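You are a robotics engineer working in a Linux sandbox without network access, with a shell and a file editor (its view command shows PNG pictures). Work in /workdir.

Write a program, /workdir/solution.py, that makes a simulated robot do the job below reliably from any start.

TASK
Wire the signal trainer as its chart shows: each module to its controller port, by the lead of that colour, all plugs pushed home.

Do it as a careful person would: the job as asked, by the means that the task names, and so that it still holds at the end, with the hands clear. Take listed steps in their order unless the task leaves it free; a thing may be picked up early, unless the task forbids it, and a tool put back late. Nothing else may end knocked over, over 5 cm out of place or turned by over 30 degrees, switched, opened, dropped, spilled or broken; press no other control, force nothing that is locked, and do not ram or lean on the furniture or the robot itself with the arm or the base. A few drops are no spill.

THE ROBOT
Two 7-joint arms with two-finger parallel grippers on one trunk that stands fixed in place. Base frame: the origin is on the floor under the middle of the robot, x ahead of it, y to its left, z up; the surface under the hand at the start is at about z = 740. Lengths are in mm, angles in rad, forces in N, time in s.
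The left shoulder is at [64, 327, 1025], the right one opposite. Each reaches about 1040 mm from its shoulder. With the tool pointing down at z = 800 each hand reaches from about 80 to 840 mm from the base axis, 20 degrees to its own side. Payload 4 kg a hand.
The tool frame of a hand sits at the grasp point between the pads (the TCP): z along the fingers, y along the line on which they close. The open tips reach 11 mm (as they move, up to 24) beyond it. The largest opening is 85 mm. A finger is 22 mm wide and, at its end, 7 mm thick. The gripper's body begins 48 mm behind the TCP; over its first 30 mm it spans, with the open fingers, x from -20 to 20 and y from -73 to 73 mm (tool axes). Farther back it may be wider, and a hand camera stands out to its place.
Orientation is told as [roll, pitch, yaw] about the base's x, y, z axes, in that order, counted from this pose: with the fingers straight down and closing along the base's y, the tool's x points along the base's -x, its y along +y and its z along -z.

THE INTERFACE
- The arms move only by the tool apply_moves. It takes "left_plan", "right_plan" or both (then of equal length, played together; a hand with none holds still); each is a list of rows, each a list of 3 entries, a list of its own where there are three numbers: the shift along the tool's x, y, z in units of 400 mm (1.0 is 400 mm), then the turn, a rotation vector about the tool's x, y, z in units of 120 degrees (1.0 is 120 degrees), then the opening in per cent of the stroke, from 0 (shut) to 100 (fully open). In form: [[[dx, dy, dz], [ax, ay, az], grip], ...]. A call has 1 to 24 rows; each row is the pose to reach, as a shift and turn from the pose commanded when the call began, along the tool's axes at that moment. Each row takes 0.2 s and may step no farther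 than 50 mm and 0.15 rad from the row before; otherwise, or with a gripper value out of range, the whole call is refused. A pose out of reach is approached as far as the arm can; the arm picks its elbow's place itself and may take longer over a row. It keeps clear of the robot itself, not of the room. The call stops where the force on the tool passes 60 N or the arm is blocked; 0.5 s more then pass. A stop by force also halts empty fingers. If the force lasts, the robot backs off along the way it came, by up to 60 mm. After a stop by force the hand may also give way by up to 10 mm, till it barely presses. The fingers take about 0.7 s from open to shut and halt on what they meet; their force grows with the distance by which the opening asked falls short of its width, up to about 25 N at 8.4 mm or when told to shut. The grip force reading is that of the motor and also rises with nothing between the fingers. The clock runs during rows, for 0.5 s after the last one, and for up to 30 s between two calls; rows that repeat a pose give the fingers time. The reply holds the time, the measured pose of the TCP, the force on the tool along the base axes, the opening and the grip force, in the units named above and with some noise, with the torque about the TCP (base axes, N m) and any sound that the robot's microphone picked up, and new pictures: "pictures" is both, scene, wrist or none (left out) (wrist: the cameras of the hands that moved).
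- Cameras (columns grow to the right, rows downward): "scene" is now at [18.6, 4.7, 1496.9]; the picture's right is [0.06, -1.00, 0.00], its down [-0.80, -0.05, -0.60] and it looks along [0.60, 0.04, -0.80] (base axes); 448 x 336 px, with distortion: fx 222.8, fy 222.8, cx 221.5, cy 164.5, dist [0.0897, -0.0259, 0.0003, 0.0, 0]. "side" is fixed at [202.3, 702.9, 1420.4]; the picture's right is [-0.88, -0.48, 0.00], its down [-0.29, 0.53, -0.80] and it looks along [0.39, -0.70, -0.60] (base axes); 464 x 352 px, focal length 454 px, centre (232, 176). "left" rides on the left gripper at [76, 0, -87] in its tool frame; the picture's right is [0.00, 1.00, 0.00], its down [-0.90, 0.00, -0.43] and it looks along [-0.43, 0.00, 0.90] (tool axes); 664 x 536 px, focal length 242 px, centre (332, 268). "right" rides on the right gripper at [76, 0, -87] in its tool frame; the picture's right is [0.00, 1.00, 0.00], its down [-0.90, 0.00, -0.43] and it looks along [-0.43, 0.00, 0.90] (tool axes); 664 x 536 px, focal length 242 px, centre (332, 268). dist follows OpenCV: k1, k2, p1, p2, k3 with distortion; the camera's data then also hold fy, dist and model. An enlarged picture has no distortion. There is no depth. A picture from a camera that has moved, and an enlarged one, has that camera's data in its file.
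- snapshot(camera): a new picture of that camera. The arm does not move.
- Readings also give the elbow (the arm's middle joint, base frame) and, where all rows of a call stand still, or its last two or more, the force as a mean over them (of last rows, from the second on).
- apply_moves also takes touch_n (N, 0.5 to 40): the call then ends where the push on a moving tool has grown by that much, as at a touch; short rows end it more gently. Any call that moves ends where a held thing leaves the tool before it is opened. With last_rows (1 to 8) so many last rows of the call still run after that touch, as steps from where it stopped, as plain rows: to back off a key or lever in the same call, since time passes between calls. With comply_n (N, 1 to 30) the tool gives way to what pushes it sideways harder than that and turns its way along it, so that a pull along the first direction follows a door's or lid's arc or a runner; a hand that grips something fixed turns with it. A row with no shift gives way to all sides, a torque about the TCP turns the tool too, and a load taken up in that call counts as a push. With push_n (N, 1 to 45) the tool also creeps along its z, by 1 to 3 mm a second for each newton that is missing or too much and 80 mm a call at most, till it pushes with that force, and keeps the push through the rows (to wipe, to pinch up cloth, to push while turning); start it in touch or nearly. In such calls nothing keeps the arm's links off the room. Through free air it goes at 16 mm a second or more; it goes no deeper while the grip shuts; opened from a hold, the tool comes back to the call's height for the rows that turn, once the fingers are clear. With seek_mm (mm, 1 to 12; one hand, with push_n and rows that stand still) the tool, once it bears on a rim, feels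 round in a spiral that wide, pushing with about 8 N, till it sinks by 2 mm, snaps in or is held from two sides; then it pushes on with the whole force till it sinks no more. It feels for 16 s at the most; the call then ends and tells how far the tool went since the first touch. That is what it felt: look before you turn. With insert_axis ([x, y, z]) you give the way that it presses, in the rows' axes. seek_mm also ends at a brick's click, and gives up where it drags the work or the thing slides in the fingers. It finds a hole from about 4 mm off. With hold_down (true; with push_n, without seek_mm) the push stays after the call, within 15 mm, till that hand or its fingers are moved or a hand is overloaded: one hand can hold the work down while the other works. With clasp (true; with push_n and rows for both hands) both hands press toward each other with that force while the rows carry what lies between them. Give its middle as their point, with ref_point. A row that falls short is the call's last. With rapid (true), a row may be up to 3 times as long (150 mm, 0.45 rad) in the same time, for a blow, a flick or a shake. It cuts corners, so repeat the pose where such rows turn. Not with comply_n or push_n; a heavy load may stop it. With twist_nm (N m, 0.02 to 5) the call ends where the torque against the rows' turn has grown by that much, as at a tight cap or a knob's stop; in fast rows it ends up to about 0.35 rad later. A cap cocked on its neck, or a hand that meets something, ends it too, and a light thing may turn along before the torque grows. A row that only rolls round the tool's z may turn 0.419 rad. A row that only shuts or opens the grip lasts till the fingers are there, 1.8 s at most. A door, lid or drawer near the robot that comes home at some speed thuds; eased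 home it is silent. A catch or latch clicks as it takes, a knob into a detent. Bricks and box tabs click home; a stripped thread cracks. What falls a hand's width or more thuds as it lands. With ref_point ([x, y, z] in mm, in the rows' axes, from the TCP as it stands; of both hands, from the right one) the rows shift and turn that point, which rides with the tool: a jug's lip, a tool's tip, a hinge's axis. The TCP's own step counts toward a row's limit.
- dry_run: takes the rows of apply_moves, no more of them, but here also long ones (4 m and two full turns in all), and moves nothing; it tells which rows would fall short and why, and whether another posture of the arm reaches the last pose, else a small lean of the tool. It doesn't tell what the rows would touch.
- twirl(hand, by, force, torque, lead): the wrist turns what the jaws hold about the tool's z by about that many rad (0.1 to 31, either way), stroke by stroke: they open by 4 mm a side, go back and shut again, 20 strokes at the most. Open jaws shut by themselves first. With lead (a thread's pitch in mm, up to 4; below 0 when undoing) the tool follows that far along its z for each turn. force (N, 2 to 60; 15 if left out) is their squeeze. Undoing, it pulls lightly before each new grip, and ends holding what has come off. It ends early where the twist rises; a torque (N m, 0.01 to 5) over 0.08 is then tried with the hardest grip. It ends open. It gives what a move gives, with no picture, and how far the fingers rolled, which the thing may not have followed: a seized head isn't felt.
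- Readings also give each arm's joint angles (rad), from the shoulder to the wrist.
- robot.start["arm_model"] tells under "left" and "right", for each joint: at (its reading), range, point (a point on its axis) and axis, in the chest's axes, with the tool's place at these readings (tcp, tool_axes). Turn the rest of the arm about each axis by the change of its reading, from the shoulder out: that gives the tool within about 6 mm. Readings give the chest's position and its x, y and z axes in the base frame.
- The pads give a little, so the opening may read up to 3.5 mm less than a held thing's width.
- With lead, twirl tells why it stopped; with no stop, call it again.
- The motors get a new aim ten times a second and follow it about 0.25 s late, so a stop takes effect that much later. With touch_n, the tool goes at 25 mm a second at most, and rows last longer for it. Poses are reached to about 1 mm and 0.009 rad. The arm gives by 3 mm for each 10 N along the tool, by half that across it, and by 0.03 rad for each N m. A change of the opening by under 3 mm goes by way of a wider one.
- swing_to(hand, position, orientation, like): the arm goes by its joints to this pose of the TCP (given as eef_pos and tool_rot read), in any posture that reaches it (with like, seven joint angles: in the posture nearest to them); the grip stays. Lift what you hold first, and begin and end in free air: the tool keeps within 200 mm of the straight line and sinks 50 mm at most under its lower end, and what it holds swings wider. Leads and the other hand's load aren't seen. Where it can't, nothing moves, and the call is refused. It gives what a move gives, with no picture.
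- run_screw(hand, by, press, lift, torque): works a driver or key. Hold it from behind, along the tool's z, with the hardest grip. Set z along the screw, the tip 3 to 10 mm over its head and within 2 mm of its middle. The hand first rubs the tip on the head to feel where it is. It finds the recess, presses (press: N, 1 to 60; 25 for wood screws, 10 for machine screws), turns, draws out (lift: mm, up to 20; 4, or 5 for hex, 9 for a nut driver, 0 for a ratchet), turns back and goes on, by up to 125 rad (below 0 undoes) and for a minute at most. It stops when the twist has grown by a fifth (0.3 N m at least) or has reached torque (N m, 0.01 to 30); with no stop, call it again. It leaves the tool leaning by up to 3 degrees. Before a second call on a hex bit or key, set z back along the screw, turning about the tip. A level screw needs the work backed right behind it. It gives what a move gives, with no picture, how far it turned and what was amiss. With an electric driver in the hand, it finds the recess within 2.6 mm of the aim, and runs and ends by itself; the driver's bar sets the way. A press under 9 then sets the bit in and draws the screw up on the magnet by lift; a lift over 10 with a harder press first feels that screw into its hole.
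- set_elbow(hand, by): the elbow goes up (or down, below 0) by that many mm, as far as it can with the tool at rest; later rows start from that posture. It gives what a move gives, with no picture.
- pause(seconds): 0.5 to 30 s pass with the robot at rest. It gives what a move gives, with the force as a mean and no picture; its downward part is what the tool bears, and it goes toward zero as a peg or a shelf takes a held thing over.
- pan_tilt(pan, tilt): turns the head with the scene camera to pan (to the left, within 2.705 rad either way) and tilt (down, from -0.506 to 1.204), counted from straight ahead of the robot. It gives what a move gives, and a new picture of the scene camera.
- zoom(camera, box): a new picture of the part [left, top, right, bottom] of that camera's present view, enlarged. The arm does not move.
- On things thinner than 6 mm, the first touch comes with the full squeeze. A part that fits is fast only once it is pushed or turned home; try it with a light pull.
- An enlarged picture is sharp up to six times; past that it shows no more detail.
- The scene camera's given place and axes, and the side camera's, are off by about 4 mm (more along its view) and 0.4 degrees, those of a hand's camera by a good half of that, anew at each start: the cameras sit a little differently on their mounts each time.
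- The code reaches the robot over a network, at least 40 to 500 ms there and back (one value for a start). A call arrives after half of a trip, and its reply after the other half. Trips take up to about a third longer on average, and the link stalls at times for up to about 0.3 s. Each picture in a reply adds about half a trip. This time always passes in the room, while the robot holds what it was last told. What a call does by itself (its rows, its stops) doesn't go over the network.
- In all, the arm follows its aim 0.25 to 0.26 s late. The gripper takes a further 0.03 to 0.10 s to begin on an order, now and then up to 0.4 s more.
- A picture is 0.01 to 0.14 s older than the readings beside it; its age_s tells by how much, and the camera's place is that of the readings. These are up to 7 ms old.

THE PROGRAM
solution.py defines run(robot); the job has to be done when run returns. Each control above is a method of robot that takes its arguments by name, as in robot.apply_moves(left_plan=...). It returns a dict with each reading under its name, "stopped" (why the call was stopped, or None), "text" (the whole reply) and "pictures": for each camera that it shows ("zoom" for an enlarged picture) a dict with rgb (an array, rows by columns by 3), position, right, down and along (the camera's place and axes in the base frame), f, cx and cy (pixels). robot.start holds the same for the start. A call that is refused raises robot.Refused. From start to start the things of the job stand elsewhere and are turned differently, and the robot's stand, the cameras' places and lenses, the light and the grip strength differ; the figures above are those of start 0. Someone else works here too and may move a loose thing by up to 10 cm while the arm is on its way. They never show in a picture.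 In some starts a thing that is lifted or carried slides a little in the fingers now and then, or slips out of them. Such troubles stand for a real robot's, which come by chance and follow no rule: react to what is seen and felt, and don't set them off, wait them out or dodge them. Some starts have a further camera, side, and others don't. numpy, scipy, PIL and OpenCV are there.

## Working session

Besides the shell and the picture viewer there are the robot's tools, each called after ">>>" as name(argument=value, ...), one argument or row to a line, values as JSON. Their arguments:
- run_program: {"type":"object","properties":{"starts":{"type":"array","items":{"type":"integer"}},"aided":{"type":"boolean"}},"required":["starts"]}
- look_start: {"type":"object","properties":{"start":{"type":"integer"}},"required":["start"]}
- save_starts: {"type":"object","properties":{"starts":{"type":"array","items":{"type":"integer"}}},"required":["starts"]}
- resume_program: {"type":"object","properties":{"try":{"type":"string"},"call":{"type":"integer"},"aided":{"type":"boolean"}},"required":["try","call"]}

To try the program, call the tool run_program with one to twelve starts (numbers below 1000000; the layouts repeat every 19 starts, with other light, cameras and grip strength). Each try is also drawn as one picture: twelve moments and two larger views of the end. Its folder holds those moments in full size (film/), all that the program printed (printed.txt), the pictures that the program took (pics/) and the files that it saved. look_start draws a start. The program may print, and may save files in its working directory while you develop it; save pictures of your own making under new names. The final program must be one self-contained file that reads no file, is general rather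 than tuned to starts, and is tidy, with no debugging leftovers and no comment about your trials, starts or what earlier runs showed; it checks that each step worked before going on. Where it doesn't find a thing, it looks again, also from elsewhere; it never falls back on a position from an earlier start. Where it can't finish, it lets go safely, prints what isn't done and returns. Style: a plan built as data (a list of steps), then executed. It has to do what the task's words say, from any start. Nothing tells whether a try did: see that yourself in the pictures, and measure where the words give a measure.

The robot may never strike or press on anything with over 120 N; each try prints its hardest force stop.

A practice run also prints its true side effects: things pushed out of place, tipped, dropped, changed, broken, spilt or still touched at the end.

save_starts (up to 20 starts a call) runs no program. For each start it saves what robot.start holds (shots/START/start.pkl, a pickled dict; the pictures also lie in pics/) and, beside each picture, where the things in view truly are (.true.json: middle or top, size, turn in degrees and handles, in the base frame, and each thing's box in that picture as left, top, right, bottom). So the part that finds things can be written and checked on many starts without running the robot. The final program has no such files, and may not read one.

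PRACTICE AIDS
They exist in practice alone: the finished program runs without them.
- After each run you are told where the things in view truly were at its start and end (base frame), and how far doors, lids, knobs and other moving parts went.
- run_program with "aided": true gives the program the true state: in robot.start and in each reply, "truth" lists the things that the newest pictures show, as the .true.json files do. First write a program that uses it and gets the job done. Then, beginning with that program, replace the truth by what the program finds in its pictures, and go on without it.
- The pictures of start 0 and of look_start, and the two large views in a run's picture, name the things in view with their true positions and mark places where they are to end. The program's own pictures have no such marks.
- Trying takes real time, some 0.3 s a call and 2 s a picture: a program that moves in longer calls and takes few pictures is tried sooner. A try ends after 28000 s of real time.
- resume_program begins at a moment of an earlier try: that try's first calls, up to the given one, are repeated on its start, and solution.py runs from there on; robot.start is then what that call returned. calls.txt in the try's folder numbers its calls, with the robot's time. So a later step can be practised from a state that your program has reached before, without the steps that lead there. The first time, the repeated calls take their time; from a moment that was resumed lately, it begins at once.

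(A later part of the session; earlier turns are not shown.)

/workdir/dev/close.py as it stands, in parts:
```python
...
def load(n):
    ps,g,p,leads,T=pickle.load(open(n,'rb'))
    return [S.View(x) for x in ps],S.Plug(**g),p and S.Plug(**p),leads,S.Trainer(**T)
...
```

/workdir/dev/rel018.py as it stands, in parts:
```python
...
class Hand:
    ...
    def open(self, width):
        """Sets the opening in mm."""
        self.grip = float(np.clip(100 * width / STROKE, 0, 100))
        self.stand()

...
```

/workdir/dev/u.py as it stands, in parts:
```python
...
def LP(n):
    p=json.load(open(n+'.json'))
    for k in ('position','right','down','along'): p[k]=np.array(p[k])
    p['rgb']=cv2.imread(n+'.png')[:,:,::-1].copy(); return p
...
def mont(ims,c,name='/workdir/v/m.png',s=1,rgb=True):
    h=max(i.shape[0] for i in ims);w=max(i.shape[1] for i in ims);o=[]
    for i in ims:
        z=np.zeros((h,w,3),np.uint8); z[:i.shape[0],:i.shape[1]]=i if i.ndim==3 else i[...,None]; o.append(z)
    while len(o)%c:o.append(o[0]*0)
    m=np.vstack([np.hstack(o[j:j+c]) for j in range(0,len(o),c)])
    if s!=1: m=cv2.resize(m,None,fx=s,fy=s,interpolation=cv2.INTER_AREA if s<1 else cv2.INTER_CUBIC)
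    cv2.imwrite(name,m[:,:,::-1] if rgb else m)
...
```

```bash
cd /workdir && cat src/e_cell.py
```

```text
# ---------------------------------------------------------------- the work

@dataclass(frozen=True)
class Target:
    """A socket for a plug of that colour, and the one for the lead's other plug."""
    colour: str
    socket: str
    mate: str


@dataclass
class Grasp:
    """A way to take hold: the hand, the tool's pose, the opening and the width of what is gripped."""
    hand: Hand
    pose: Pose
    opening: float
    width: float


def in_tool(plug, tool):
    return Plug(plug.colour, tool.local(plug.middle), tool.axes.T @ plug.axes)


def in_room(held, tool):
    return Plug(held.colour, tool.place(held.middle), tool.axes @ held.axes)


def squared(held):
    """A plug in the tool frame, as the fingers turn and centre it when they shut."""
    pin = unit(held.axes[:, 0] * [1, 0, 1])
    return Plug(held.colour, held.middle * [1, 0, 1], np.array([pin, [0, 1, 0], np.cross(pin, [0, 1, 0])]).T)


class Cell:
    """The robot at the trainer, and what it knows."""

    def __init__(self, robot):
        self.robot = robot
        self.readings = robot.start
        self.sounds = []
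        self.hands = [Hand(self, name) for name in SIDES]
        self.trainer = self.chart = self.head = None
        self.head_mount = np.zeros(6)
        self.seated = {}        # the colour of the plug in each socket
        self.checked = set()    # sockets whose plug was seen to be home since a lead was last moved
        self.misses = []        # where the fingers failed to get hold since the last good grip
        self.unseen = False     # whether the last close looks found no plug

    def call(self, control, **arguments):
        """Runs a control that moves, and keeps its readings and sounds."""
        try:
            self.readings = getattr(self.robot, control)(**arguments)
        except self.robot.Refused as refusal:
            raise Trouble(f"refused: {refusal}") from None
        self.sounds += [line for line in self.readings["text"].splitlines() if line.startswith("heard")]
        DEBUG3(self, control, arguments)
        return self.readings

    def heard(self, sound):
        return any(sound in line for line in self.sounds)

    def start_afresh(self):
        """Gives the hands and the places that failed another chance."""
        self.misses.clear()
        for hand in self.hands:
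            hand.faults = min(hand.faults, 2)

    def park(self, but=None):
        for hand in self.hands:
            if hand is not but:
                hand.park()

    # ------------------------------------------------------------ looking

    def head_view(self, point, half_width):
        return View(enlarge(self.robot, "scene", self.head, point, half_width), self.head_mount)

    def find_trainer_and_chart(self):
        """Looks with the head, in several directions if need be."""
        self.park()
        for pan, tilt, far, width in ((0, 0.9, 570, 330), (0.25, 0.95, 480, 280), (-0.25, 0.85, 700, 280)):
            self.head = View(self.call("pan_tilt", pan=pan, tilt=tilt)["pictures"]["scene"])
            tiles = [self.head_view([far, left, TABLE_Z + SOCKET_HEIGHT], width) for left in (-300, 50, 400)]
            trainer = find_trainer(tiles)
            if trainer is None:
                continue
            trainer.labels = read_labels(trainer, [self.head_view(trainer.at(0, left), 230) for left in (-140, 140)])
            chart = read_chart(self.head_view(trainer.at(-170, 0, 270), width))
            if trainer.labels and chart:
                self.trainer, self.chart = trainer, chart
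                return
        raise Trouble("the trainer and its chart were not made out")

    def measure_trainer(self):
        """Looks at the sockets with both hands from several sides, to place them and the cameras exactly."""
        stands = ((120, 0.0, 0.6), (60, 0.7, 0.45), (0, 0.0, 0.3), (60, -0.45, 0.55), (-60, 0.0, 0.7))
        views, tools = {name: [] for name in SIDES}, {}
        for distance in (230, 280):
            for hand in self.hands:
                self.park(but=hand)
                for left, yaw, tilt in stands:
                    axes = tool_axes(self.trainer.yaw + hand.side * yaw, tilt)
                    offset = axes @ (np.array([76, 0, -87]) + distance * unit([-0.25, 0, 0.97]))
                    goal = Pose(self.trainer.at(0, hand.side * left) - offset, axes)
                    if self.trainer.clearance(goal.place(hand_points(STROKE))) > 25 and hand.reaches(goal):
                        hand.swing(goal)
                        self.call("pause", seconds=0.5)
                        views[hand.name].append(hand.look())
                        tools[views[hand.name][-1]] = hand.pose
            fit = calibrate(self.trainer, views)
            if fit:
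                rough, (self.trainer, mounts) = self.trainer, fit
                self.head_mount[:3] = self.head.axes @ (self.trainer.middle - rough.middle)
                for hand in self.hands:
                    hand.mount = mounts[hand.name]
                    hand.learn_camera([(tools[view], view) for view in views[hand.name]])
                return
        raise Trouble("the hand cameras did not find the sockets")

    def survey(self, by_hand=False):
        """Looks which sockets have their plugs, and at the table before the trainer."""
        trainer = self.trainer
        self.park()
        views = [self.head_view(trainer.at(160, left, 0), 290) for left in (-220, 220)]
        for module, colour, port in self.chart:
            for label in (module, port):
                body = grid(trainer.at(14, trainer.offset(label)), trainer.inward, trainer.left, 8, 4, 1.0)
                share = max(view.sample(view.mask(colour), body).mean() for view in views)
                if 0.1 < share < 0.9: DEBUG("share", label, share)
                if share > 0.75:
                    self.seated[label] = colour
                elif share < 0.25:
                    self.seated.pop(label, None)
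        if by_hand:
            views = []
            for hand in self.hands:
                hand.swing(hand.nearest(Pose(trainer.at(150, hand.side * 190, 260), tool_axes(trainer.yaw, -0.1))))
                hand.open(STROKE)
                views.append(hand.look())
                hand.park()
        survey = Survey(views, trainer, self.seated)
        DEBUG("survey", {c: [(*self.trainer.local(p.middle)[:2].round().astype(int).tolist(), round(np.degrees(p.yaw))) for p in v] for c, v in survey.loose.items() if v}, "seated", len(self.seated))
        return survey

    def look_closely(self, preferred, point, yaw):
        """Three enlarged pictures of the point from above, from different sides, if possible by that hand."""
        hands = sorted(self.hands, key=lambda hand: hand is not preferred)
        for turned, height, hand, tilt in itertools.product((yaw, 0.0, 0.7, -0.7), (125, 165, 210), hands, (0.2, 0.0)):
            axes = tool_axes(turned, tilt)
            goals = [Pose(point + height * UP + forward * heading(turned) + left * axes[:, 1], axes)
                     for forward, left in ((-25, 42), (-25, -42), (35, 0))]
            if (all(self.trainer.clearance(goal.place(hand_points(STROKE))) > 15 for goal in goals)
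                    and hand.reaches(goals[0].shifted(30 * UP), *goals)):
                break
        else:
            raise Trouble("no hand can look at the plug")
        self.park(but=hand)
        hand.grip = 100.0
        hand.swing(goals[0].shifted(30 * UP))
        views = []
        for goal in goals:
            hand.reach(goal, within=25, rest=1)
            views.append(hand.look(point, 85))
        return views

    # ------------------------------------------------------------ choosing

    def hands_for(self, plug, label):
        """The hands, first the one on whose side the plug and the socket are.  One that keeps failing is left out."""
        leftness = plug.middle[1] + self.trainer.socket(label)[1] + 200 * wrap(plug.yaw)
        hands = [hand for hand in self.hands if hand.faults < 3] or self.hands
        return sorted(hands, key=lambda hand: -hand.side * leftness)

    def tool_over(self, point, yaw, tilt, lowest=1.0):
        """The tool with the point between its fingertips, which stay so far over the table."""
        axes = tool_axes(yaw, tilt)
        pose = Pose(point - 15.0 * axes[:, 2], axes)
        tips = pose.place([[x, 0, FINGER_REACH] for x in (-FINGER_HALF, FINGER_HALF)])[:, 2].min()
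        return pose.shifted(axes[:, 2] * max(0.0, self.trainer.table + lowest - tips) / axes[2, 2])

    def lowered(self, tool):
        """The tool with its fingertips just over the table."""
        height = self.trainer.table + FINGER_REACH + 4 + FINGER_HALF * abs(tool.axes[2, 0])
        return tool.shifted((height - tool.position[2]) * UP)

    def socket_pose(self, held, label):
        """Where the tool is when the pin of a plug held like that (tool frame) is level at the socket's mouth."""
        pin = held.axes[:, 0]
        axes = tool_axes(self.trainer.yaw, np.arctan2(pin[2], -pin[0]))
        return Pose(self.trainer.socket(label) - axes @ held.at(PIN_TIP), axes)

    def has_room(self, pose, opening, but=None):
        """Whether the hand keeps clear of the trainer, of the plugs in it and of places where it has failed."""
        plugs = [self.trainer.at(before, self.trainer.offset(label))
                 for label in self.seated if label != but for before in (7, 20, 33)]
        return (self.trainer.clearance(pose.place(hand_points(opening))) > 2
                and not hand_meets(pose, opening, np.reshape(plugs, (-1, 3)), BODY_RADIUS + 1)
                and all(np.linalg.norm(pose.position - miss) > 7 for miss in self.misses))

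    def can_plug_in(self, hand, held, label):
        mouth, inward = self.socket_pose(held, label), self.trainer.inward
        home = mouth.shifted(PIN_LENGTH * inward)
        return (self.trainer.clearance(home.place(hand_points(26))) > 0.5
                and hand.reaches(home.shifted(10 * UP + 3 * inward), mouth.shifted(50 * (UP - inward))))

    def plugging_grasp(self, plug, label, leads):
        """A free grasp on the plug with which one hand can go on to plug it in, or None."""
        if abs(plug.pitch) > 0.6 or crossed(plug, leads, 0):
            return None
        able, ways = {}, itertools.product((1.0, 5.5), (24.0, 18.0), (-4, -1, -9), (0.2, 0.1, 0.35, 0.03))
        for lowest, opening, along, tilt in ways:
            pose = self.tool_over(plug.at(along), plug.yaw, tilt + plug.pitch, lowest)
            if (pose.local(plug.at(along))[2] < FINGER_REACH + 0.7 and fingers_free(pose, opening, leads, plug.colour)
                    and self.has_room(pose, opening, but=label)):
                for hand in self.hands_for(plug, label):
                    if (hand, along, tilt) not in able:
                        able[hand, along, tilt] = (able.get((hand, -4, tilt), True)
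                                                   and hand.reaches(pose, pose.shifted(30 * UP))
                                                   and self.can_plug_in(hand, in_tool(plug, pose), label))
                    if able[hand, along, tilt]:
                        if leads: DEBUG("grasp", hand.name, lowest, opening, along, tilt)
                        return Grasp(hand, pose, opening, 2 * BODY_RADIUS)
        return None

    def moving_grasps(self, guess, plug, leads, hands):
        """Free grasps on the plug or on the cable behind it, good enough to move it.  A plug under another lead
        is best drawn out by its cable."""
        holds, cable = [], leads[guess.colour]
        last = boot = plug.at(BOOT_END) if plug else guess.middle
        away = np.linalg.norm((cable - boot)[:, :2], axis=1)
        for distance in range(4, 125, 8):
            ring = cable[(np.abs(away - distance) < 2) & (np.linalg.norm((cable - last)[:, :2], axis=1) < 45)]
            if len(ring):
                last = ring[np.linalg.norm(ring - last, axis=1).argmin()]
                bit = cable[np.linalg.norm(cable - last, axis=1) < 9]
                if len(bit) > 5:
                    along = np.linalg.svd((bit - bit.mean(0))[:, :2], full_matrices=False)[2][0]
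                    holds.append((bit.mean(0), bearing(along * np.sign(along @ (boot - last)[:2])), 2 * CABLE_RADIUS))
        if plug:
            on_plug = [(plug.at(along), plug.yaw, 2 * BODY_RADIUS) for along in (-4, 6, -13, 14)]
            holds = holds + on_plug[:1] if crossed(plug, leads, BOOT_END) else on_plug + holds
        for point, yaw, width in holds:
            for flip, hand in itertools.product((0, np.pi), hands):
                for lowest, play, tilt in itertools.product((0.7, 5.5), (12.0, 7.0), (0.0, 0.2, -0.2)):
                    pose = self.tool_over(point, yaw + flip, tilt, lowest)
                    if (pose.local(point)[2] < FINGER_REACH - 0.5
                            and fingers_free(pose, width + play, leads, guess.colour)
                            and self.has_room(pose, width + play) and hand.reaches(pose, pose.shifted(30 * UP))):
                        yield Grasp(hand, pose, width + play, width)
                        break

    def resting_pose(self, hand, plug, tool, target, survey):
        """Where to take the tool to lay the plug on a clear spot from which it can be plugged in, or None."""
        trainer, spots = self.trainer, []
        socket, mate = trainer.offset(target.socket), trainer.offset(target.mate)
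        twins = [other for other in survey.loose[plug.colour] if np.linalg.norm(other.middle - plug.middle) > 10]
        for before, left, yaw in itertools.product(range(90, 250, 25), range(-325, 330, 25), (0, 0.5, -0.5, 1.0, -1.0)):
            spot = Plug(plug.colour, trainer.at(before, left, BODY_RADIUS), euler(0, 0, trainer.yaw + yaw))
            shift = np.linalg.norm(spot.middle - plug.middle)
            room = min(45, survey.room(spot), *(np.linalg.norm(spot.middle - twin.middle) - 35 for twin in twins))
            cost = 0.08 * shift + 8 * abs(yaw) - 2 * room
            if target.mate in self.seated:
                aside = left - mate
                span = np.hypot(aside, before - 50)
                natural = np.sign(aside) * span / 190
                cost += 12 * abs(yaw - natural) + 25 * (aside * (socket - mate) < 0) + 100 * (abs(aside) < 60)
                if span > 240:
                    continue
            if shift > 35:
                spots.append((cost, spot))
        for _, spot in sorted(spots, key=lambda s: s[0])[:600:2]:
            spin = euler(0, 0, spot.yaw - plug.yaw)
            pose = self.lowered(Pose(spot.middle + spin @ (tool.position - plug.middle), spin @ tool.axes))
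            yaws = [wrap(bearing(p.axes[:, 1]) - np.pi / 2 - hand.side * 1.1) for p in (tool, pose)]
            if (abs(yaws[1] - yaws[0]) < 3.0 and self.has_room(pose, 30) and hand.reaches(pose)
                    and self.plugging_grasp(spot, target.socket, {})):
                DEBUG("rest", trainer.local(spot.middle), np.degrees(spot.yaw), survey.room(spot))
< truncated lines 278-302 >
...p.hypot(before - 160, abs(aside) - 160)
            cost += 25 * (aside < 0) + 10 * (aside == 90) + 10 * (before < 140)
            if abs(left) < 320:
                spots.append((cost + max(0, 55 - survey.room(spot)), spot))
        poses = [(cost, Pose(spot.middle + 42 * trainer.inward + 380 * UP, tool_axes(trainer.yaw, tilt)))
                 for cost, spot in sorted(spots, key=lambda s: s[0]) for tilt in (0.2, 0.4, 0.0)]
        return next((choice for choice in poses if hand.reaches(choice[1])), (100.0, poses[0][1]))

    def effort(self, guess, target, survey):
        """How much trouble it will be, by the rough look of it, to put that plug into that socket."""
        grasp = self.plugging_grasp(guess, target.socket, {})
        distance = np.linalg.norm(guess.middle - self.trainer.socket(target.socket))
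        effort = 0.03 * distance + 30 * (survey.room(guess) < 6)
        if grasp is None:
            return effort + 200
        if self.must_draw_clear(guess, target, survey):
            effort += 10 + self.landing(grasp.hand, target, survey)[0]
        return effort

    # ------------------------------------------------------------ handling

    def take(self, grasp):
        """Goes down to the grasp, feeling its way, and grips.  Gives the tool's pose as the fingers shut."""
        hand, pose, back = grasp.hand, grasp.pose, -grasp.pose.axes[:, 2]
        self.misses.append(pose.position)
        self.park(but=hand)
        hover = hand.nearest(pose.shifted(125 * UP))
        if np.linalg.norm(hand.pose.position - hover.position) > 150 or np.trace(hand.pose.axes.T @ hover.axes) < 2.7:
            hand.swing(hover)
        hand.grip = 100 * grasp.opening / STROKE
        hand.reach(hover, within=25)
        hand.reach(pose.shifted(65 * back), 30, within=25)
        hand.reach(pose.shifted(18 * back), 12, rest=1)
        hand.settle(pose.shifted(18 * back))
        if hand.go(pose, 2.0, touch_n=4):
            DEBUG("touched", hand.pose.position - pose.position)
            if (hand.pose.position - pose.position) @ back > 4.5:
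                raise Trouble("something lies under the fingers")
            hand.go(hand.pose.shifted(0.7 * back), 2.0)
        tool = hand.pose
        DEBUG("shutting", hand.pose.position - pose.position, self.readings["time_s"])
        if not hand.shut(grasp.width):
            raise Trouble(f"the {hand.name} fingers closed to {hand.reading('width')} mm")
        DEBUG("gripped", hand.reading("width"), hand.pose.position - pose.position, hand.force, self.readings["time_s"])
        self.misses.clear()
        return tool

    def carry(self, hand, goal):
        """Carries what the hand holds to the pose, or as near as it reaches, and stops where the lead is caught."""
        self.checked.clear()
        if np.linalg.norm(hand.force) > SNAG:
            raise Trouble("the lead is caught")
        hand.reach(hand.nearest(goal), 15, within=80, touch_n=SNAG)
        if hand.reading("width") < 1.0:
            raise Trouble("the lead has slipped out of the fingers")

    def lift(self, hand):
        hand.go(hand.pose.shifted(6 * UP), 3.0)
        self.carry(hand, self.lowered(hand.pose).shifted(75 * UP))

    def lay_down(self, hand, pose):
        """Lays what the hand holds down at the pose or, failing that, right under the hand."""
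        try:
            if pose is not None:
                self.lift(hand)
                self.carry(hand, pose.shifted(75 * UP))
        finally:
            hand.go(self.lowered(hand.pose), 3.0, touch_n=3)

    def let_go(self, hand):
        """Opens and goes up, away from the trainer.  Gives way to a cable that hangs on the hand."""
        if hand.parked:
            return
        hand.open(max(hand.reading("width") + 11 * (hand.grip == 0), 18))
        hand.go(hand.pose.shifted(-6 * hand.pose.axes[:, 2]), 3.0)
        hand.go(hand.pose.shifted(-30 * hand.pose.axes[:, 2]), 10, touch_n=SNAG)
        for _ in range(5):
            before, left, height = self.trainer.local(hand.pose.position)
            clear = Pose(self.trainer.at(max(before, 60), left, max(height, 190)), hand.pose.axes)
            if not hand.go(hand.nearest(clear), 15, touch_n=SNAG):
                break
            DEBUG("hooked", hand.force)
            hand.go(hand.pose.shifted(30 * unit(hand.force - UP)), 5, touch_n=SNAG)

    def draw_clear(self, hand, target, survey):
        """Lifts the whole lead off the table, out of the others, and lays its far end down near the socket."""
        trainer, over = self.trainer, self.landing(hand, target, survey)[1]
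        DEBUG("landing", trainer.local(over.position) + [42, 0, 0])
        left = np.clip(trainer.local(hand.pose.position)[1], -240, 240)
        for goal in (Pose(trainer.at(100, left, 430), over.axes), over.shifted(40 * UP), over.shifted(-70 * UP),
                     over.shifted(-220 * UP - 80 * trainer.inward)):
            self.carry(hand, goal)

    def aim(self, hand, held, label):
        """Looks at the plug in the fingers, which may have slid, and at the socket before it.  Gives the tool's
        pose with the pin at the socket's mouth."""
        trainer, tool, socket = self.trainer, hand.pose, self.trainer.socket(label)
        guess = in_room(held, tool)
        view = hand.look(guess.at(8), 38)
        view.least_chroma = 0.05
        rolls = (0.7, -0.7, 0) if hand.reading("width") > 2 * BODY_RADIUS + 1.6 else (0,)
        guesses = [guess.moved(np.array([slide, 0, 0, roll, 0, 0])) for slide in (0, -6, 6) for roll in rolls]
        plug, share = best_fit([view], guesses, [3.0, 1.0, 1.0, 0.1, 0.03, 0.01])
        ring = find_ring(view, trainer, socket, 5, extent=5)
        plug = plug.moved(np.array([0, 0, 0, 0, HELD_PITCH, 0]))
        seen = in_tool(plug, tool)
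        DEBUG("held", held.middle, seen.middle, "tip shift", seen.at(PIN_TIP) - held.at(PIN_TIP), round(share, 2), "ring", None if ring is None else ring - socket)
        TRUTH(self, plug, guess)
        strip = grid(guess.at(10), guess.axes[:, 0], guess.axes[:, 1], 20, 6, 0.5)
        if sum(view.sample(view.mask(colour), strip).mean() for colour in COLOURS if colour != held.colour) > 0.08:
            raise Trouble("another lead is caught on the plug")
        if share < 0.35 or not self.can_plug_in(hand, seen, label):
            raise Trouble("the plug sits badly in the fingers")
        axes = self.socket_pose(seen, label).axes if abs(plug.pitch) > 0.12 else tool.axes
        if ring is None:
            seen.middle[1] -= seen.at(PIN_TIP)[1]
        else:
            socket = ring
        return Pose(socket - axes @ seen.at(PIN_TIP), axes)

    def ease(self, hand):
        """Gives way till the tool barely presses."""
        for _ in range(5):
            if np.linalg.norm(hand.force) > 4.5:
                hand.go(hand.pose.shifted(hand.force / 6), 1.0, rest=2)

    def push_home(self, hand, mouth, regrips=2):
        """Pushes the plug in till it has snapped and bears, and eases off again.  Feels for the hole if the pin
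        misses it.  A plug that jams half way in is let go, so that the socket lines it up, and gripped anew."""
        inward = self.trainer.inward
        self.sounds.clear()
        sought = False
        for _ in range(24):
            depth, push = (hand.pose.position - mouth.position) @ inward, -hand.force @ inward
            DEBUG("pushed", hand.pose.position - mouth.position, hand.force, self.sounds)
            if push > 9 and depth < 5 and not sought:
                hand.stand(3, push_n=15, seek_mm=6, insert_axis=(hand.pose.axes.T @ inward).tolist())
                DEBUG("sought", hand.pose.position - mouth.position, hand.force, self.sounds)
                sought = True
            elif push < (12.5 if self.heard("snap") else 19):
                more = 5.5 - min(depth, 0) if depth < 1 else np.clip(PIN_LENGTH - depth + (15 - push) / 4, 1.3, 6)
                relief = (hand.force + push * inward) / 8
                if depth > PIN_LENGTH + 12 or hand.go(hand.pose.shifted(more * inward + relief), 1.0, rest=2):
                    break
            elif regrips and depth > 5 and not self.heard("snap"):
                self.ease(hand)
                hand.open(2 * BODY_RADIUS + 7)
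                if not hand.shut(2 * BODY_RADIUS):
                    break
                regrips -= 1
                DEBUG("regripped", hand.reading("width"))
            else:
                break
        self.ease(hand)
        DEBUG("eased", hand.pose.position - mouth.position, hand.force, self.sounds)

    def put_in(self, grasp, plug, target, survey):
        """Takes the plug and plugs it in.  Where that fails, the plug is laid down again."""
        hand, inward, held = grasp.hand, self.trainer.inward, None
        draw_clear = self.must_draw_clear(plug, target, survey)
        try:
            held = squared(in_tool(plug, self.take(grasp)))
            mouth = self.socket_pose(held, target.socket)
            self.lift(hand)
            if draw_clear:
                self.draw_clear(hand, target, survey)
            self.carry(hand, mouth.shifted(50 * (UP - inward)))
            hand.reach(mouth.shifted(-10 * inward), 5, rest=1, touch_n=SNAG)
            mouth = self.aim(hand, held, target.socket)
            hand.settle(mouth.shifted(-3 * inward), 0.4)
            DEBUG("aim", hand.pose.position - mouth.position)
            self.push_home(hand, mouth)
            if not self.heard("snap") or self.heard("pop"):
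                raise Trouble("the plug did not snap in")
            self.seated[target.socket] = target.colour
        except Trouble:
            DEBUG("failed", __import__("sys").exc_info()[1], hand.reading("width"))
            if held and hand.reading("width") > 3:
                self.give_up(hand, held, target, survey)
            raise
        finally:
            self.let_go(hand)

    def give_up(self, hand, held, target, survey):
        """Draws the plug back from the trainer and lays it down."""
        before = self.trainer.local(hand.pose.position)[0]
        if before < 70:
            hand.go(hand.pose.shifted((before - 70) * self.trainer.inward), 2.0)
        self.lay_down(hand, self.resting_pose(hand, in_room(held, hand.pose), hand.pose, target, survey))

    def set_aside(self, guess, plug, leads, target, survey):
        """Moves a plug that can't be plugged in from where it lies to a clear spot.  Tells whether it did."""
        for grasp in itertools.islice(self.moving_grasps(guess, plug, leads, self.hands_for(guess, target.socket)), 8):
            pose = self.resting_pose(grasp.hand, plug or guess, grasp.pose, target, survey)
            if pose is not None:
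                DEBUG("set aside", grasp.hand.name, grasp.width, grasp.opening, grasp.pose.position - guess.middle)
                try:
                    self.take(grasp)
                    self.lay_down(grasp.hand, pose)
                finally:
                    self.let_go(grasp.hand)
                return True
        return False

    # ------------------------------------------------------------ the steps

    def connect(self, colour, sockets):
        """One go at a lead: plugs in one of its plugs, or else moves one to where that can be done."""
        survey = self.survey()
        if not survey.loose[colour]:
            survey = self.survey(by_hand=True)
        targets = [Target(colour, a, b) for a, b in (sockets, sockets[::-1]) if a not in self.seated]
        guesses = survey.loose[colour] or survey.far_end(colour, self.trainer.socket(targets[0].mate))
        options = sorted(itertools.product(range(len(guesses)), targets),
                         key=lambda option: self.effort(guesses[option[0]], option[1], survey))
        sights = {}
        for i, target in options:
            guess = guesses[i]
            if i not in sights:
                rough = self.plugging_grasp(guess, target.socket, {})
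                hand = rough.hand if rough else self.hands_for(guess, target.socket)[0]
                views = self.look_closely(hand, guess.middle, guess.yaw)
                plug = measure_plug(views, guess, self.trainer.table)
                if plug: TRUTH(self, plug)
                sights[i] = (plug, trace_leads(views, guess.middle, self.trainer.table, plug))
                SAVE(views, guess, *sights[i], self.trainer)
            plug, leads = sights[i]
            grasp = plug and self.plugging_grasp(plug, target.socket, leads)
            if grasp:
                DEBUG("target", target, self.trainer.local(plug.middle))
                return self.put_in(grasp, plug, target, survey)
        if not any(plug for plug, _ in sights.values()) and not self.unseen:
            self.unseen = True
            raise Trouble("no plug of it is where it was seen")
        self.unseen = False
        if any(self.set_aside(guesses[i], *sights[i], target, survey) for i, target in options):
            return
        for i, target in dict(options[::-1]).items():
            (plug, near), behind = sights[i], (sights[i][0] or guesses[i]).at(-90)
            views = self.look_closely(self.hands_for(guesses[i], target.socket)[0], behind, guesses[i].yaw)
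            far = trace_leads(views, behind, self.trainer.table, plug)
            leads = {name: np.vstack([near[name], far[name]]) for name in COLOURS}
            if self.set_aside(guesses[i], plug, leads, target, survey):
                return
        raise Stuck("no plug of it can be taken hold of")

    def check(self, colour, sockets):
        """Looks closely whether a plug is still home, and pushes it home again if it is not."""
        trainer, (label,) = self.trainer, sockets
        home = Plug(colour, trainer.at(BODY_HALF, trainer.offset(label)), euler(0, 0, trainer.yaw))
        views = self.look_closely(self.hands_for(home, label)[0], home.middle, trainer.yaw)
        guesses = [home.moved(np.array([-out, 0, 0, roll, 0, 0])) for out in (0, 7) for roll in (0, 0.8)]
        plug, share = best_fit(views, guesses, [5, 1.5, 1.5, 0.5, 0.04, 0.04])
        DEBUG("check", label, plug.middle - home.middle, round(share, 2))
        TRUTH(self, plug)
        if share < 0.6 or np.linalg.norm(np.cross(plug.middle - home.middle, trainer.inward)) > 6:
            self.survey()
            raise Trouble("the plug is not to be seen in its socket")
        if (home.middle - plug.middle) @ trainer.inward < 2.0:
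            self.checked.add(label)
            return
        grasp = self.plugging_grasp(plug, label, trace_leads(views, home.middle, trainer.table, plug))
        if grasp is None:
            raise Trouble("the plug stands out and can't be taken hold of")
        try:
            held = squared(in_tool(plug, self.take(grasp)))
            self.push_home(grasp.hand, self.socket_pose(held, label), regrips=0)
        finally:
            self.let_go(grasp.hand)
```

```bash
cd /workdir && sed -n 276,304p src/e_cell.py; cat src/f_plan.py; ./py - <<'E'
from u import *
d='runs/018_start60'
ns=[n[:-5] for n in sorted(glob.glob(d+'/pics/*_zoom.json'),key=lambda n:int(os.path.basename(n).split('_')[0])) if json.load(open(n))['position'][2]>1400]
print([os.path.basename(n)[:-5] for n in ns])
E
```

```text
                    and self.plugging_grasp(spot, target.socket, {})):
                DEBUG("rest", trainer.local(spot.middle), np.degrees(spot.yaw), survey.room(spot))
                return pose
        return None

    def must_draw_clear(self, plug, target, survey):
        """Whether just carrying the lead's first plug to its socket would tangle, twist or drag the lead."""
        trainer = self.trainer
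        if target.mate in self.seated:
            return False
        other = max(survey.loose[plug.colour] + [plug], key=lambda p: np.linalg.norm(p.middle - plug.middle))
        side = np.sign(trainer.offset(target.socket) - trainer.offset(target.mate)) * trainer.left
        socket = trainer.socket(target.socket)
        return (bool(survey.touching(plug.colour) & survey.seated_colours)
                or np.linalg.norm(socket - other.middle) > LEAD_SPAN
                or min((plug.middle - other.middle) @ side, (socket - other.middle) @ side) < 35)

    def landing(self, hand, target, survey):
        """A cost, and where the tool lets the dangling plug down: over a clear spot, best between the sockets."""
        trainer, spots = self.trainer, []
        socket = trainer.offset(target.socket)
        side = np.sign(trainer.offset(target.mate) - socket)
        for before, aside in itertools.product((115, 140, 165, 190), (-190, -160, -130, 90, 130, 160, 190, 220)):
            left = socket + side * aside
            yaw = trainer.yaw + np.sign(left - socket)
            spot = Plug(target.colour, trainer.at(before, left, BODY_RADIUS), euler(0, 0, yaw))
            cost = 0.1 * np.hypot(before - 160, abs(aside) - 160)
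            cost += 25 * (aside < 0) + 10 * (aside == 90) + 10 * (before < 140)
            if abs(left) < 320:


# ---------------------------------------------------------------- the plan

@dataclass(frozen=True)
class Step:
    """action is "connect" (the lead of that colour into both sockets) or "check" (its plug is home in one)."""
    action: str
    colour: str
    sockets: tuple

    def __str__(self):
        return f"{self.action} the {self.colour} lead at {' and '.join(self.sockets)}"

    def done(self, cell):
        return all(label in cell.seated and (self.action == "connect" or label in cell.checked)
                   for label in self.sockets)

    def ready(self, cell):
        return self.action == "connect" or all(label in cell.seated for label in self.sockets)


def build_plan(chart, trainer, survey):
    """Connects the leads, first those that lie on top and near their sockets; then checks each plug."""
    def distance(step):
        lies = np.mean([trainer.local(plug.middle)[1] for plug in survey.loose[step.colour]] or [0])
        return abs(np.mean([trainer.offset(label) for label in step.sockets]) - lies)

    waiting = sorted((Step("connect", colour, (module, port)) for module, colour, port in chart), key=distance)
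    connects = []
    while waiting:
        on_top = [step for step in waiting if not survey.lying_on(step.colour) & {other.colour for other in waiting}]
        connects.append((on_top or waiting)[0])
        waiting.remove(connects[-1])
    checks = [Step("check", step.colour, (label,)) for step in connects for label in step.sockets]
    DEBUG("plan", [(s.colour, round(distance(s)), survey.lying_on(s.colour)) for s in connects])
    return connects + sorted(checks, key=lambda step: trainer.offset(step.sockets[0]))


def execute(cell, plan):
    """Goes through the plan in rounds.  A step that does not work out in one round is taken up in the next."""
    for _ in range(ROUNDS):
        for step in plan:
            for _ in range(GOES[step.action]):
                if step.done(cell) or not step.ready(cell):
                    break
                DEBUG("=====", step, cell.readings["time_s"])
                try:
                    getattr(cell, step.action)(step.colour, step.sockets)
                except (Trouble, cell.robot.Refused, ValueError, IndexError, cv2.error) as trouble:
                    DEBUG("TROUBLE", trouble, __import__("traceback").format_exc() if not isinstance(trouble, Trouble) else "")
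                    print(f"trouble, {step}: {str(trouble).split(';')[0]}")
                    if isinstance(trouble, Stuck):
                        break
        cell.survey()
        if all(step.done(cell) for step in plan):
            break
        cell.start_afresh()


def run(robot):
    cell, plan = Cell(robot), None
    try:
        cell.find_trainer_and_chart()
        cell.measure_trainer()
        plan = build_plan(cell.chart, cell.trainer, cell.survey())
        execute(cell, plan)
    except (Trouble, robot.Refused) as trouble:
        print(f"stopped: {trouble}")
    undone = ["the wiring"] if plan is None else [str(step) for step in plan if not step.done(cell)]
    print("not done: " + "; ".join(undone) if undone else "all leads are connected and all plugs are home")
['005', '006', '007', '008', '009', '010', '057', '058', '059', '061', '109', '110', '156', '157', '209', '210', '239', '240', '250', '251', '282', '283', '313', '314', '374', '375', '405', '406', '449', '450', '479', '480', '521', '522', '567', '568', '657', '658', '659', '660', '670', '671', '703', '704', '714', '715', '741', '742', '763', '764', '832', '833', '834', '835', '857', '858', '868', '869', '905', '906', '926', '927', '937', '938', '968', '969', '1029', '1030', '1031', '1032', '1057', '1058', '1067', '1068', '1094', '1095', '1123', '1124', '1152', '1153', '1177', '1178', '1238', '1239']
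```

```bash
cd /workdir && ./py - <<'E'
from u import *
d='runs/018_start60/pics/'
ims=[]
for n in ['058','110','157','210','240','283','314','375','406','450','480','522']:
    im=LP(d+n+'_zoom')['rgb']; cv2.putText(im,n,(5,20),0,0.7,(255,255,0),2); ims.append(im)
print(ims[0].shape)
mont(ims,4)
E
```

```text
(333, 448, 3)
```

View /workdir/v/m.png

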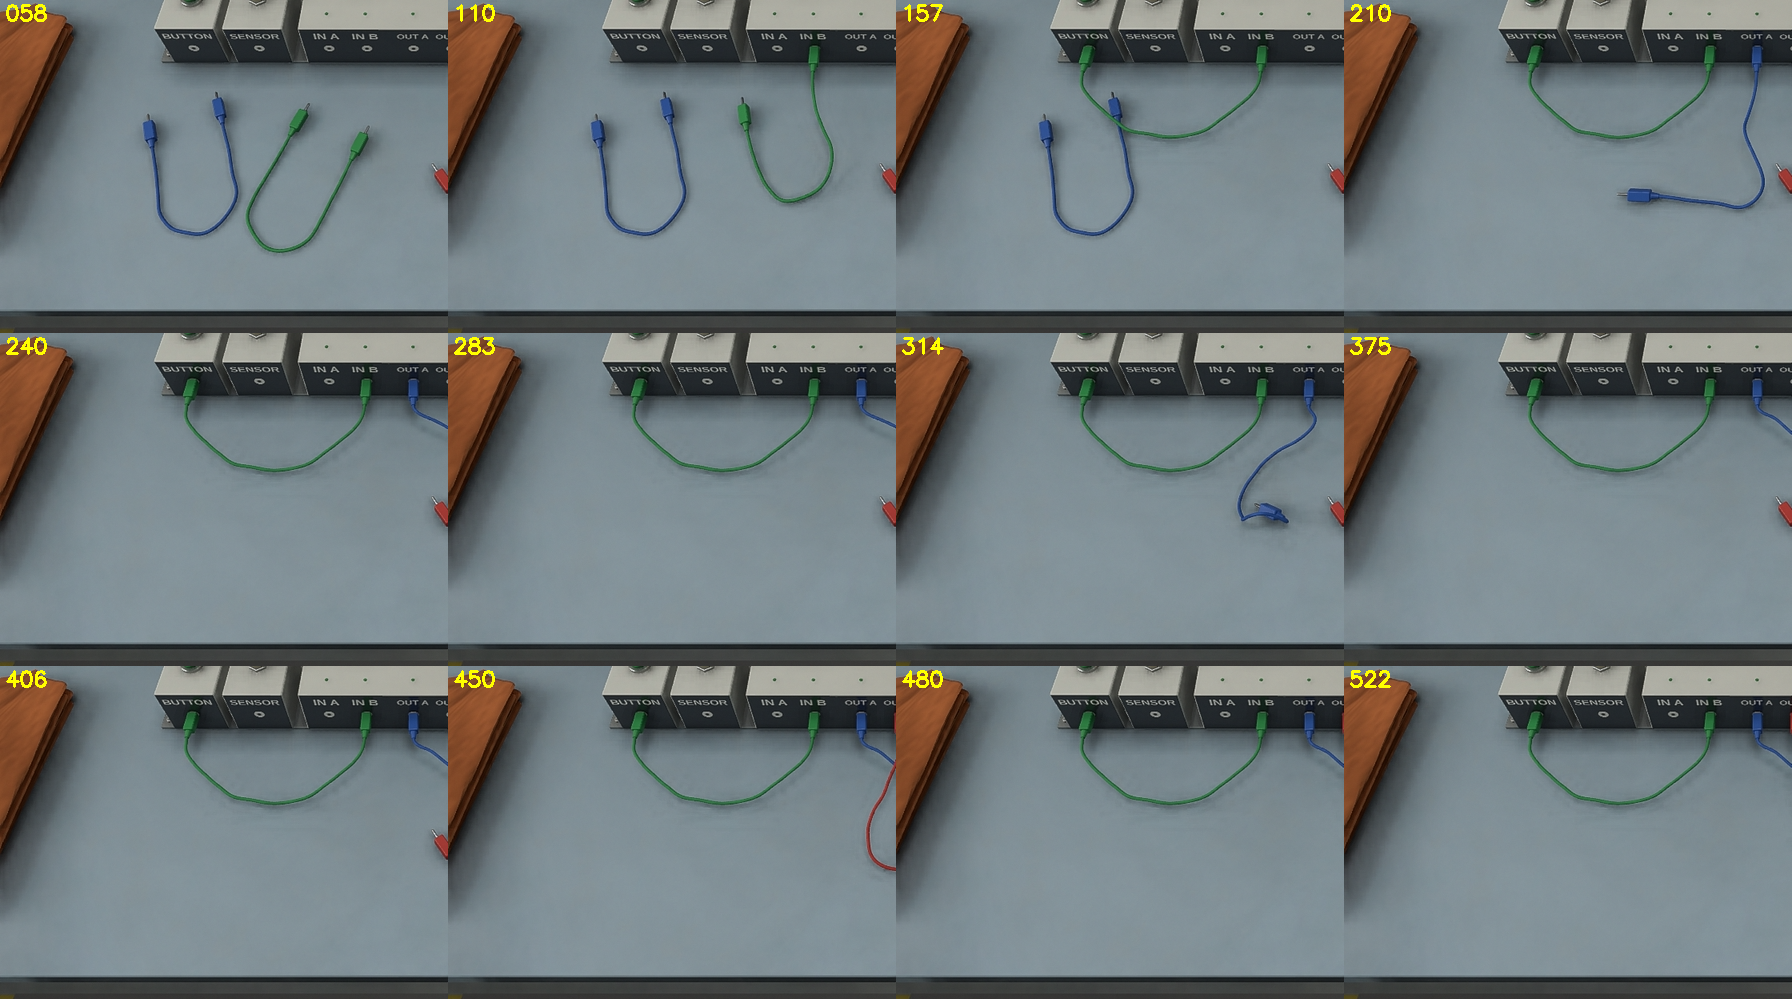

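```bash
cd /workdir && ./py - <<'E'
from u import *
d='runs/018_start60/pics/'
ims=[]
for n in ['209','239','250','282','313','374','405','449','479','567','703','1238']:
    im=LP(d+n+'_zoom')['rgb']; cv2.putText(im,n,(5,20),0,0.7,(255,255,0),2); ims.append(im)
mont(ims,4)
ims=[]
for n in ['214','216','244','246','255','257','286','288','318','320','378','380']:
    im=LP(d+n+'_zoom')['rgb']; im=cv2.resize(im,(448,362),interpolation=cv2.INTER_AREA); cv2.putText(im,n,(5,20),0,0.7,(255,255,0),2); ims.append(im)
mont(ims,4,name='/workdir/v/m2.png')
E
sed -n 195,300p runs/018_start60/calls.txt | cut -c1-110 | awk '{printf "%s | ", $0} END{print ""}'
```

```text
195 430.7 s apply_moves | 196 432.5 s apply_moves | 197 434.1 s apply_moves | 198 435.1 s apply_moves | 199 436.9 s apply_moves | 200 442.5 s apply_moves | 201 445.8 s swing_to | 202 449.4 s swing_to | 203 449.4 s zoom | 204 449.6 s zoom | 205 463.1 s swing_to | 206 464.1 s apply_moves | 207 464.2 s zoom | 208 465.7 s apply_moves | 209 465.8 s zoom | 210 467.0 s apply_moves | 211 467.1 s zoom | 212 483.2 s swing_to | 213 483.3 s zoom | 214 483.4 s zoom | 215 497.7 s swing_to | 216 498.7 s apply_moves | 217 498.7 s zoom | 218 500.2 s apply_moves | 219 500.3 s zoom | 220 501.6 s apply_moves | 221 501.6 s zoom | 222 513.4 s swing_to | 223 514.7 s apply_moves | 224 515.9 s apply_moves | 225 517.7 s apply_moves | 226 518.6 s apply_moves | 227 519.6 s apply_moves | 228 520.6 s apply_moves | 229 521.6 s apply_moves | 230 524.2 s apply_moves | 231 525.9 s apply_moves | 232 526.9 s apply_moves | 233 530.2 s apply_moves | 234 531.7 s apply_moves | 235 537.1 s apply_moves | 236 538.1 s apply_moves | 237 539.3 s apply_moves | 238 540.3 s apply_moves | 239 542.1 s apply_moves | 240 547.8 s apply_moves | 241 553.5 s swing_to | 242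 553.6 s zoom | 243 553.8 s zoom | 244 561.0 s swing_to | 245 562.5 s apply_moves | 246 562.6 s zoom | 247 564.0 s apply_moves | 248 564.1 s zoom | 249 565.4 s apply_moves | 250 565.5 s zoom | 251 583.5 s swing_to | 252 584.8 s apply_moves | 253 586.0 s apply_moves | 254 587.6 s apply_moves | 255 588.6 s apply_moves | 256 589.6 s apply_moves | 257 590.6 s apply_moves | 258 591.6 s apply_moves | 259 594.0 s apply_moves | 260 595.6 s apply_moves | 261 596.6 s apply_moves | 262 600.2 s apply_moves | 263 612.5 s apply_moves | 264 618.0 s apply_moves | 265 619.1 s apply_moves | 266 620.3 s apply_moves | 267 621.5 s apply_moves | 268 623.3 s apply_moves | 269 628.8 s apply_moves | 270 642.5 s swing_to | 271 642.6 s zoom | 272 642.7 s zoom | 273 653.7 s swing_to | 274 654.7 s apply_moves | 275 654.8 s zoom | 276 656.2 s apply_moves | 277 656.3 s zoom | 278 657.6 s apply_moves | 279 657.7 s zoom | 280 669.8 s swing_to | 281 676.0 s swing_to | 282 679.6 s swing_to | 283 680.9 s apply_moves | 284 682.1 s apply_moves | 285 683.7 s apply_moves | 286 684.7 s apply_moves | 287 685.8 s apply_moves | 288 686.7 s apply_moves | 289 687.7 s apply_moves | 290 690.1 s apply_moves | 291 692.1 s apply_moves | 292 693.1 s apply_moves | 293 696.8 s apply_moves | 294 709.6 s apply_moves | 295 713.0 s apply_moves | 296 713.0 s zoom | 297 716.3 s apply_moves | 298 717.3 s apply_moves | 299 718.3 s apply_moves | 300 719.3 s apply_moves | 
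```

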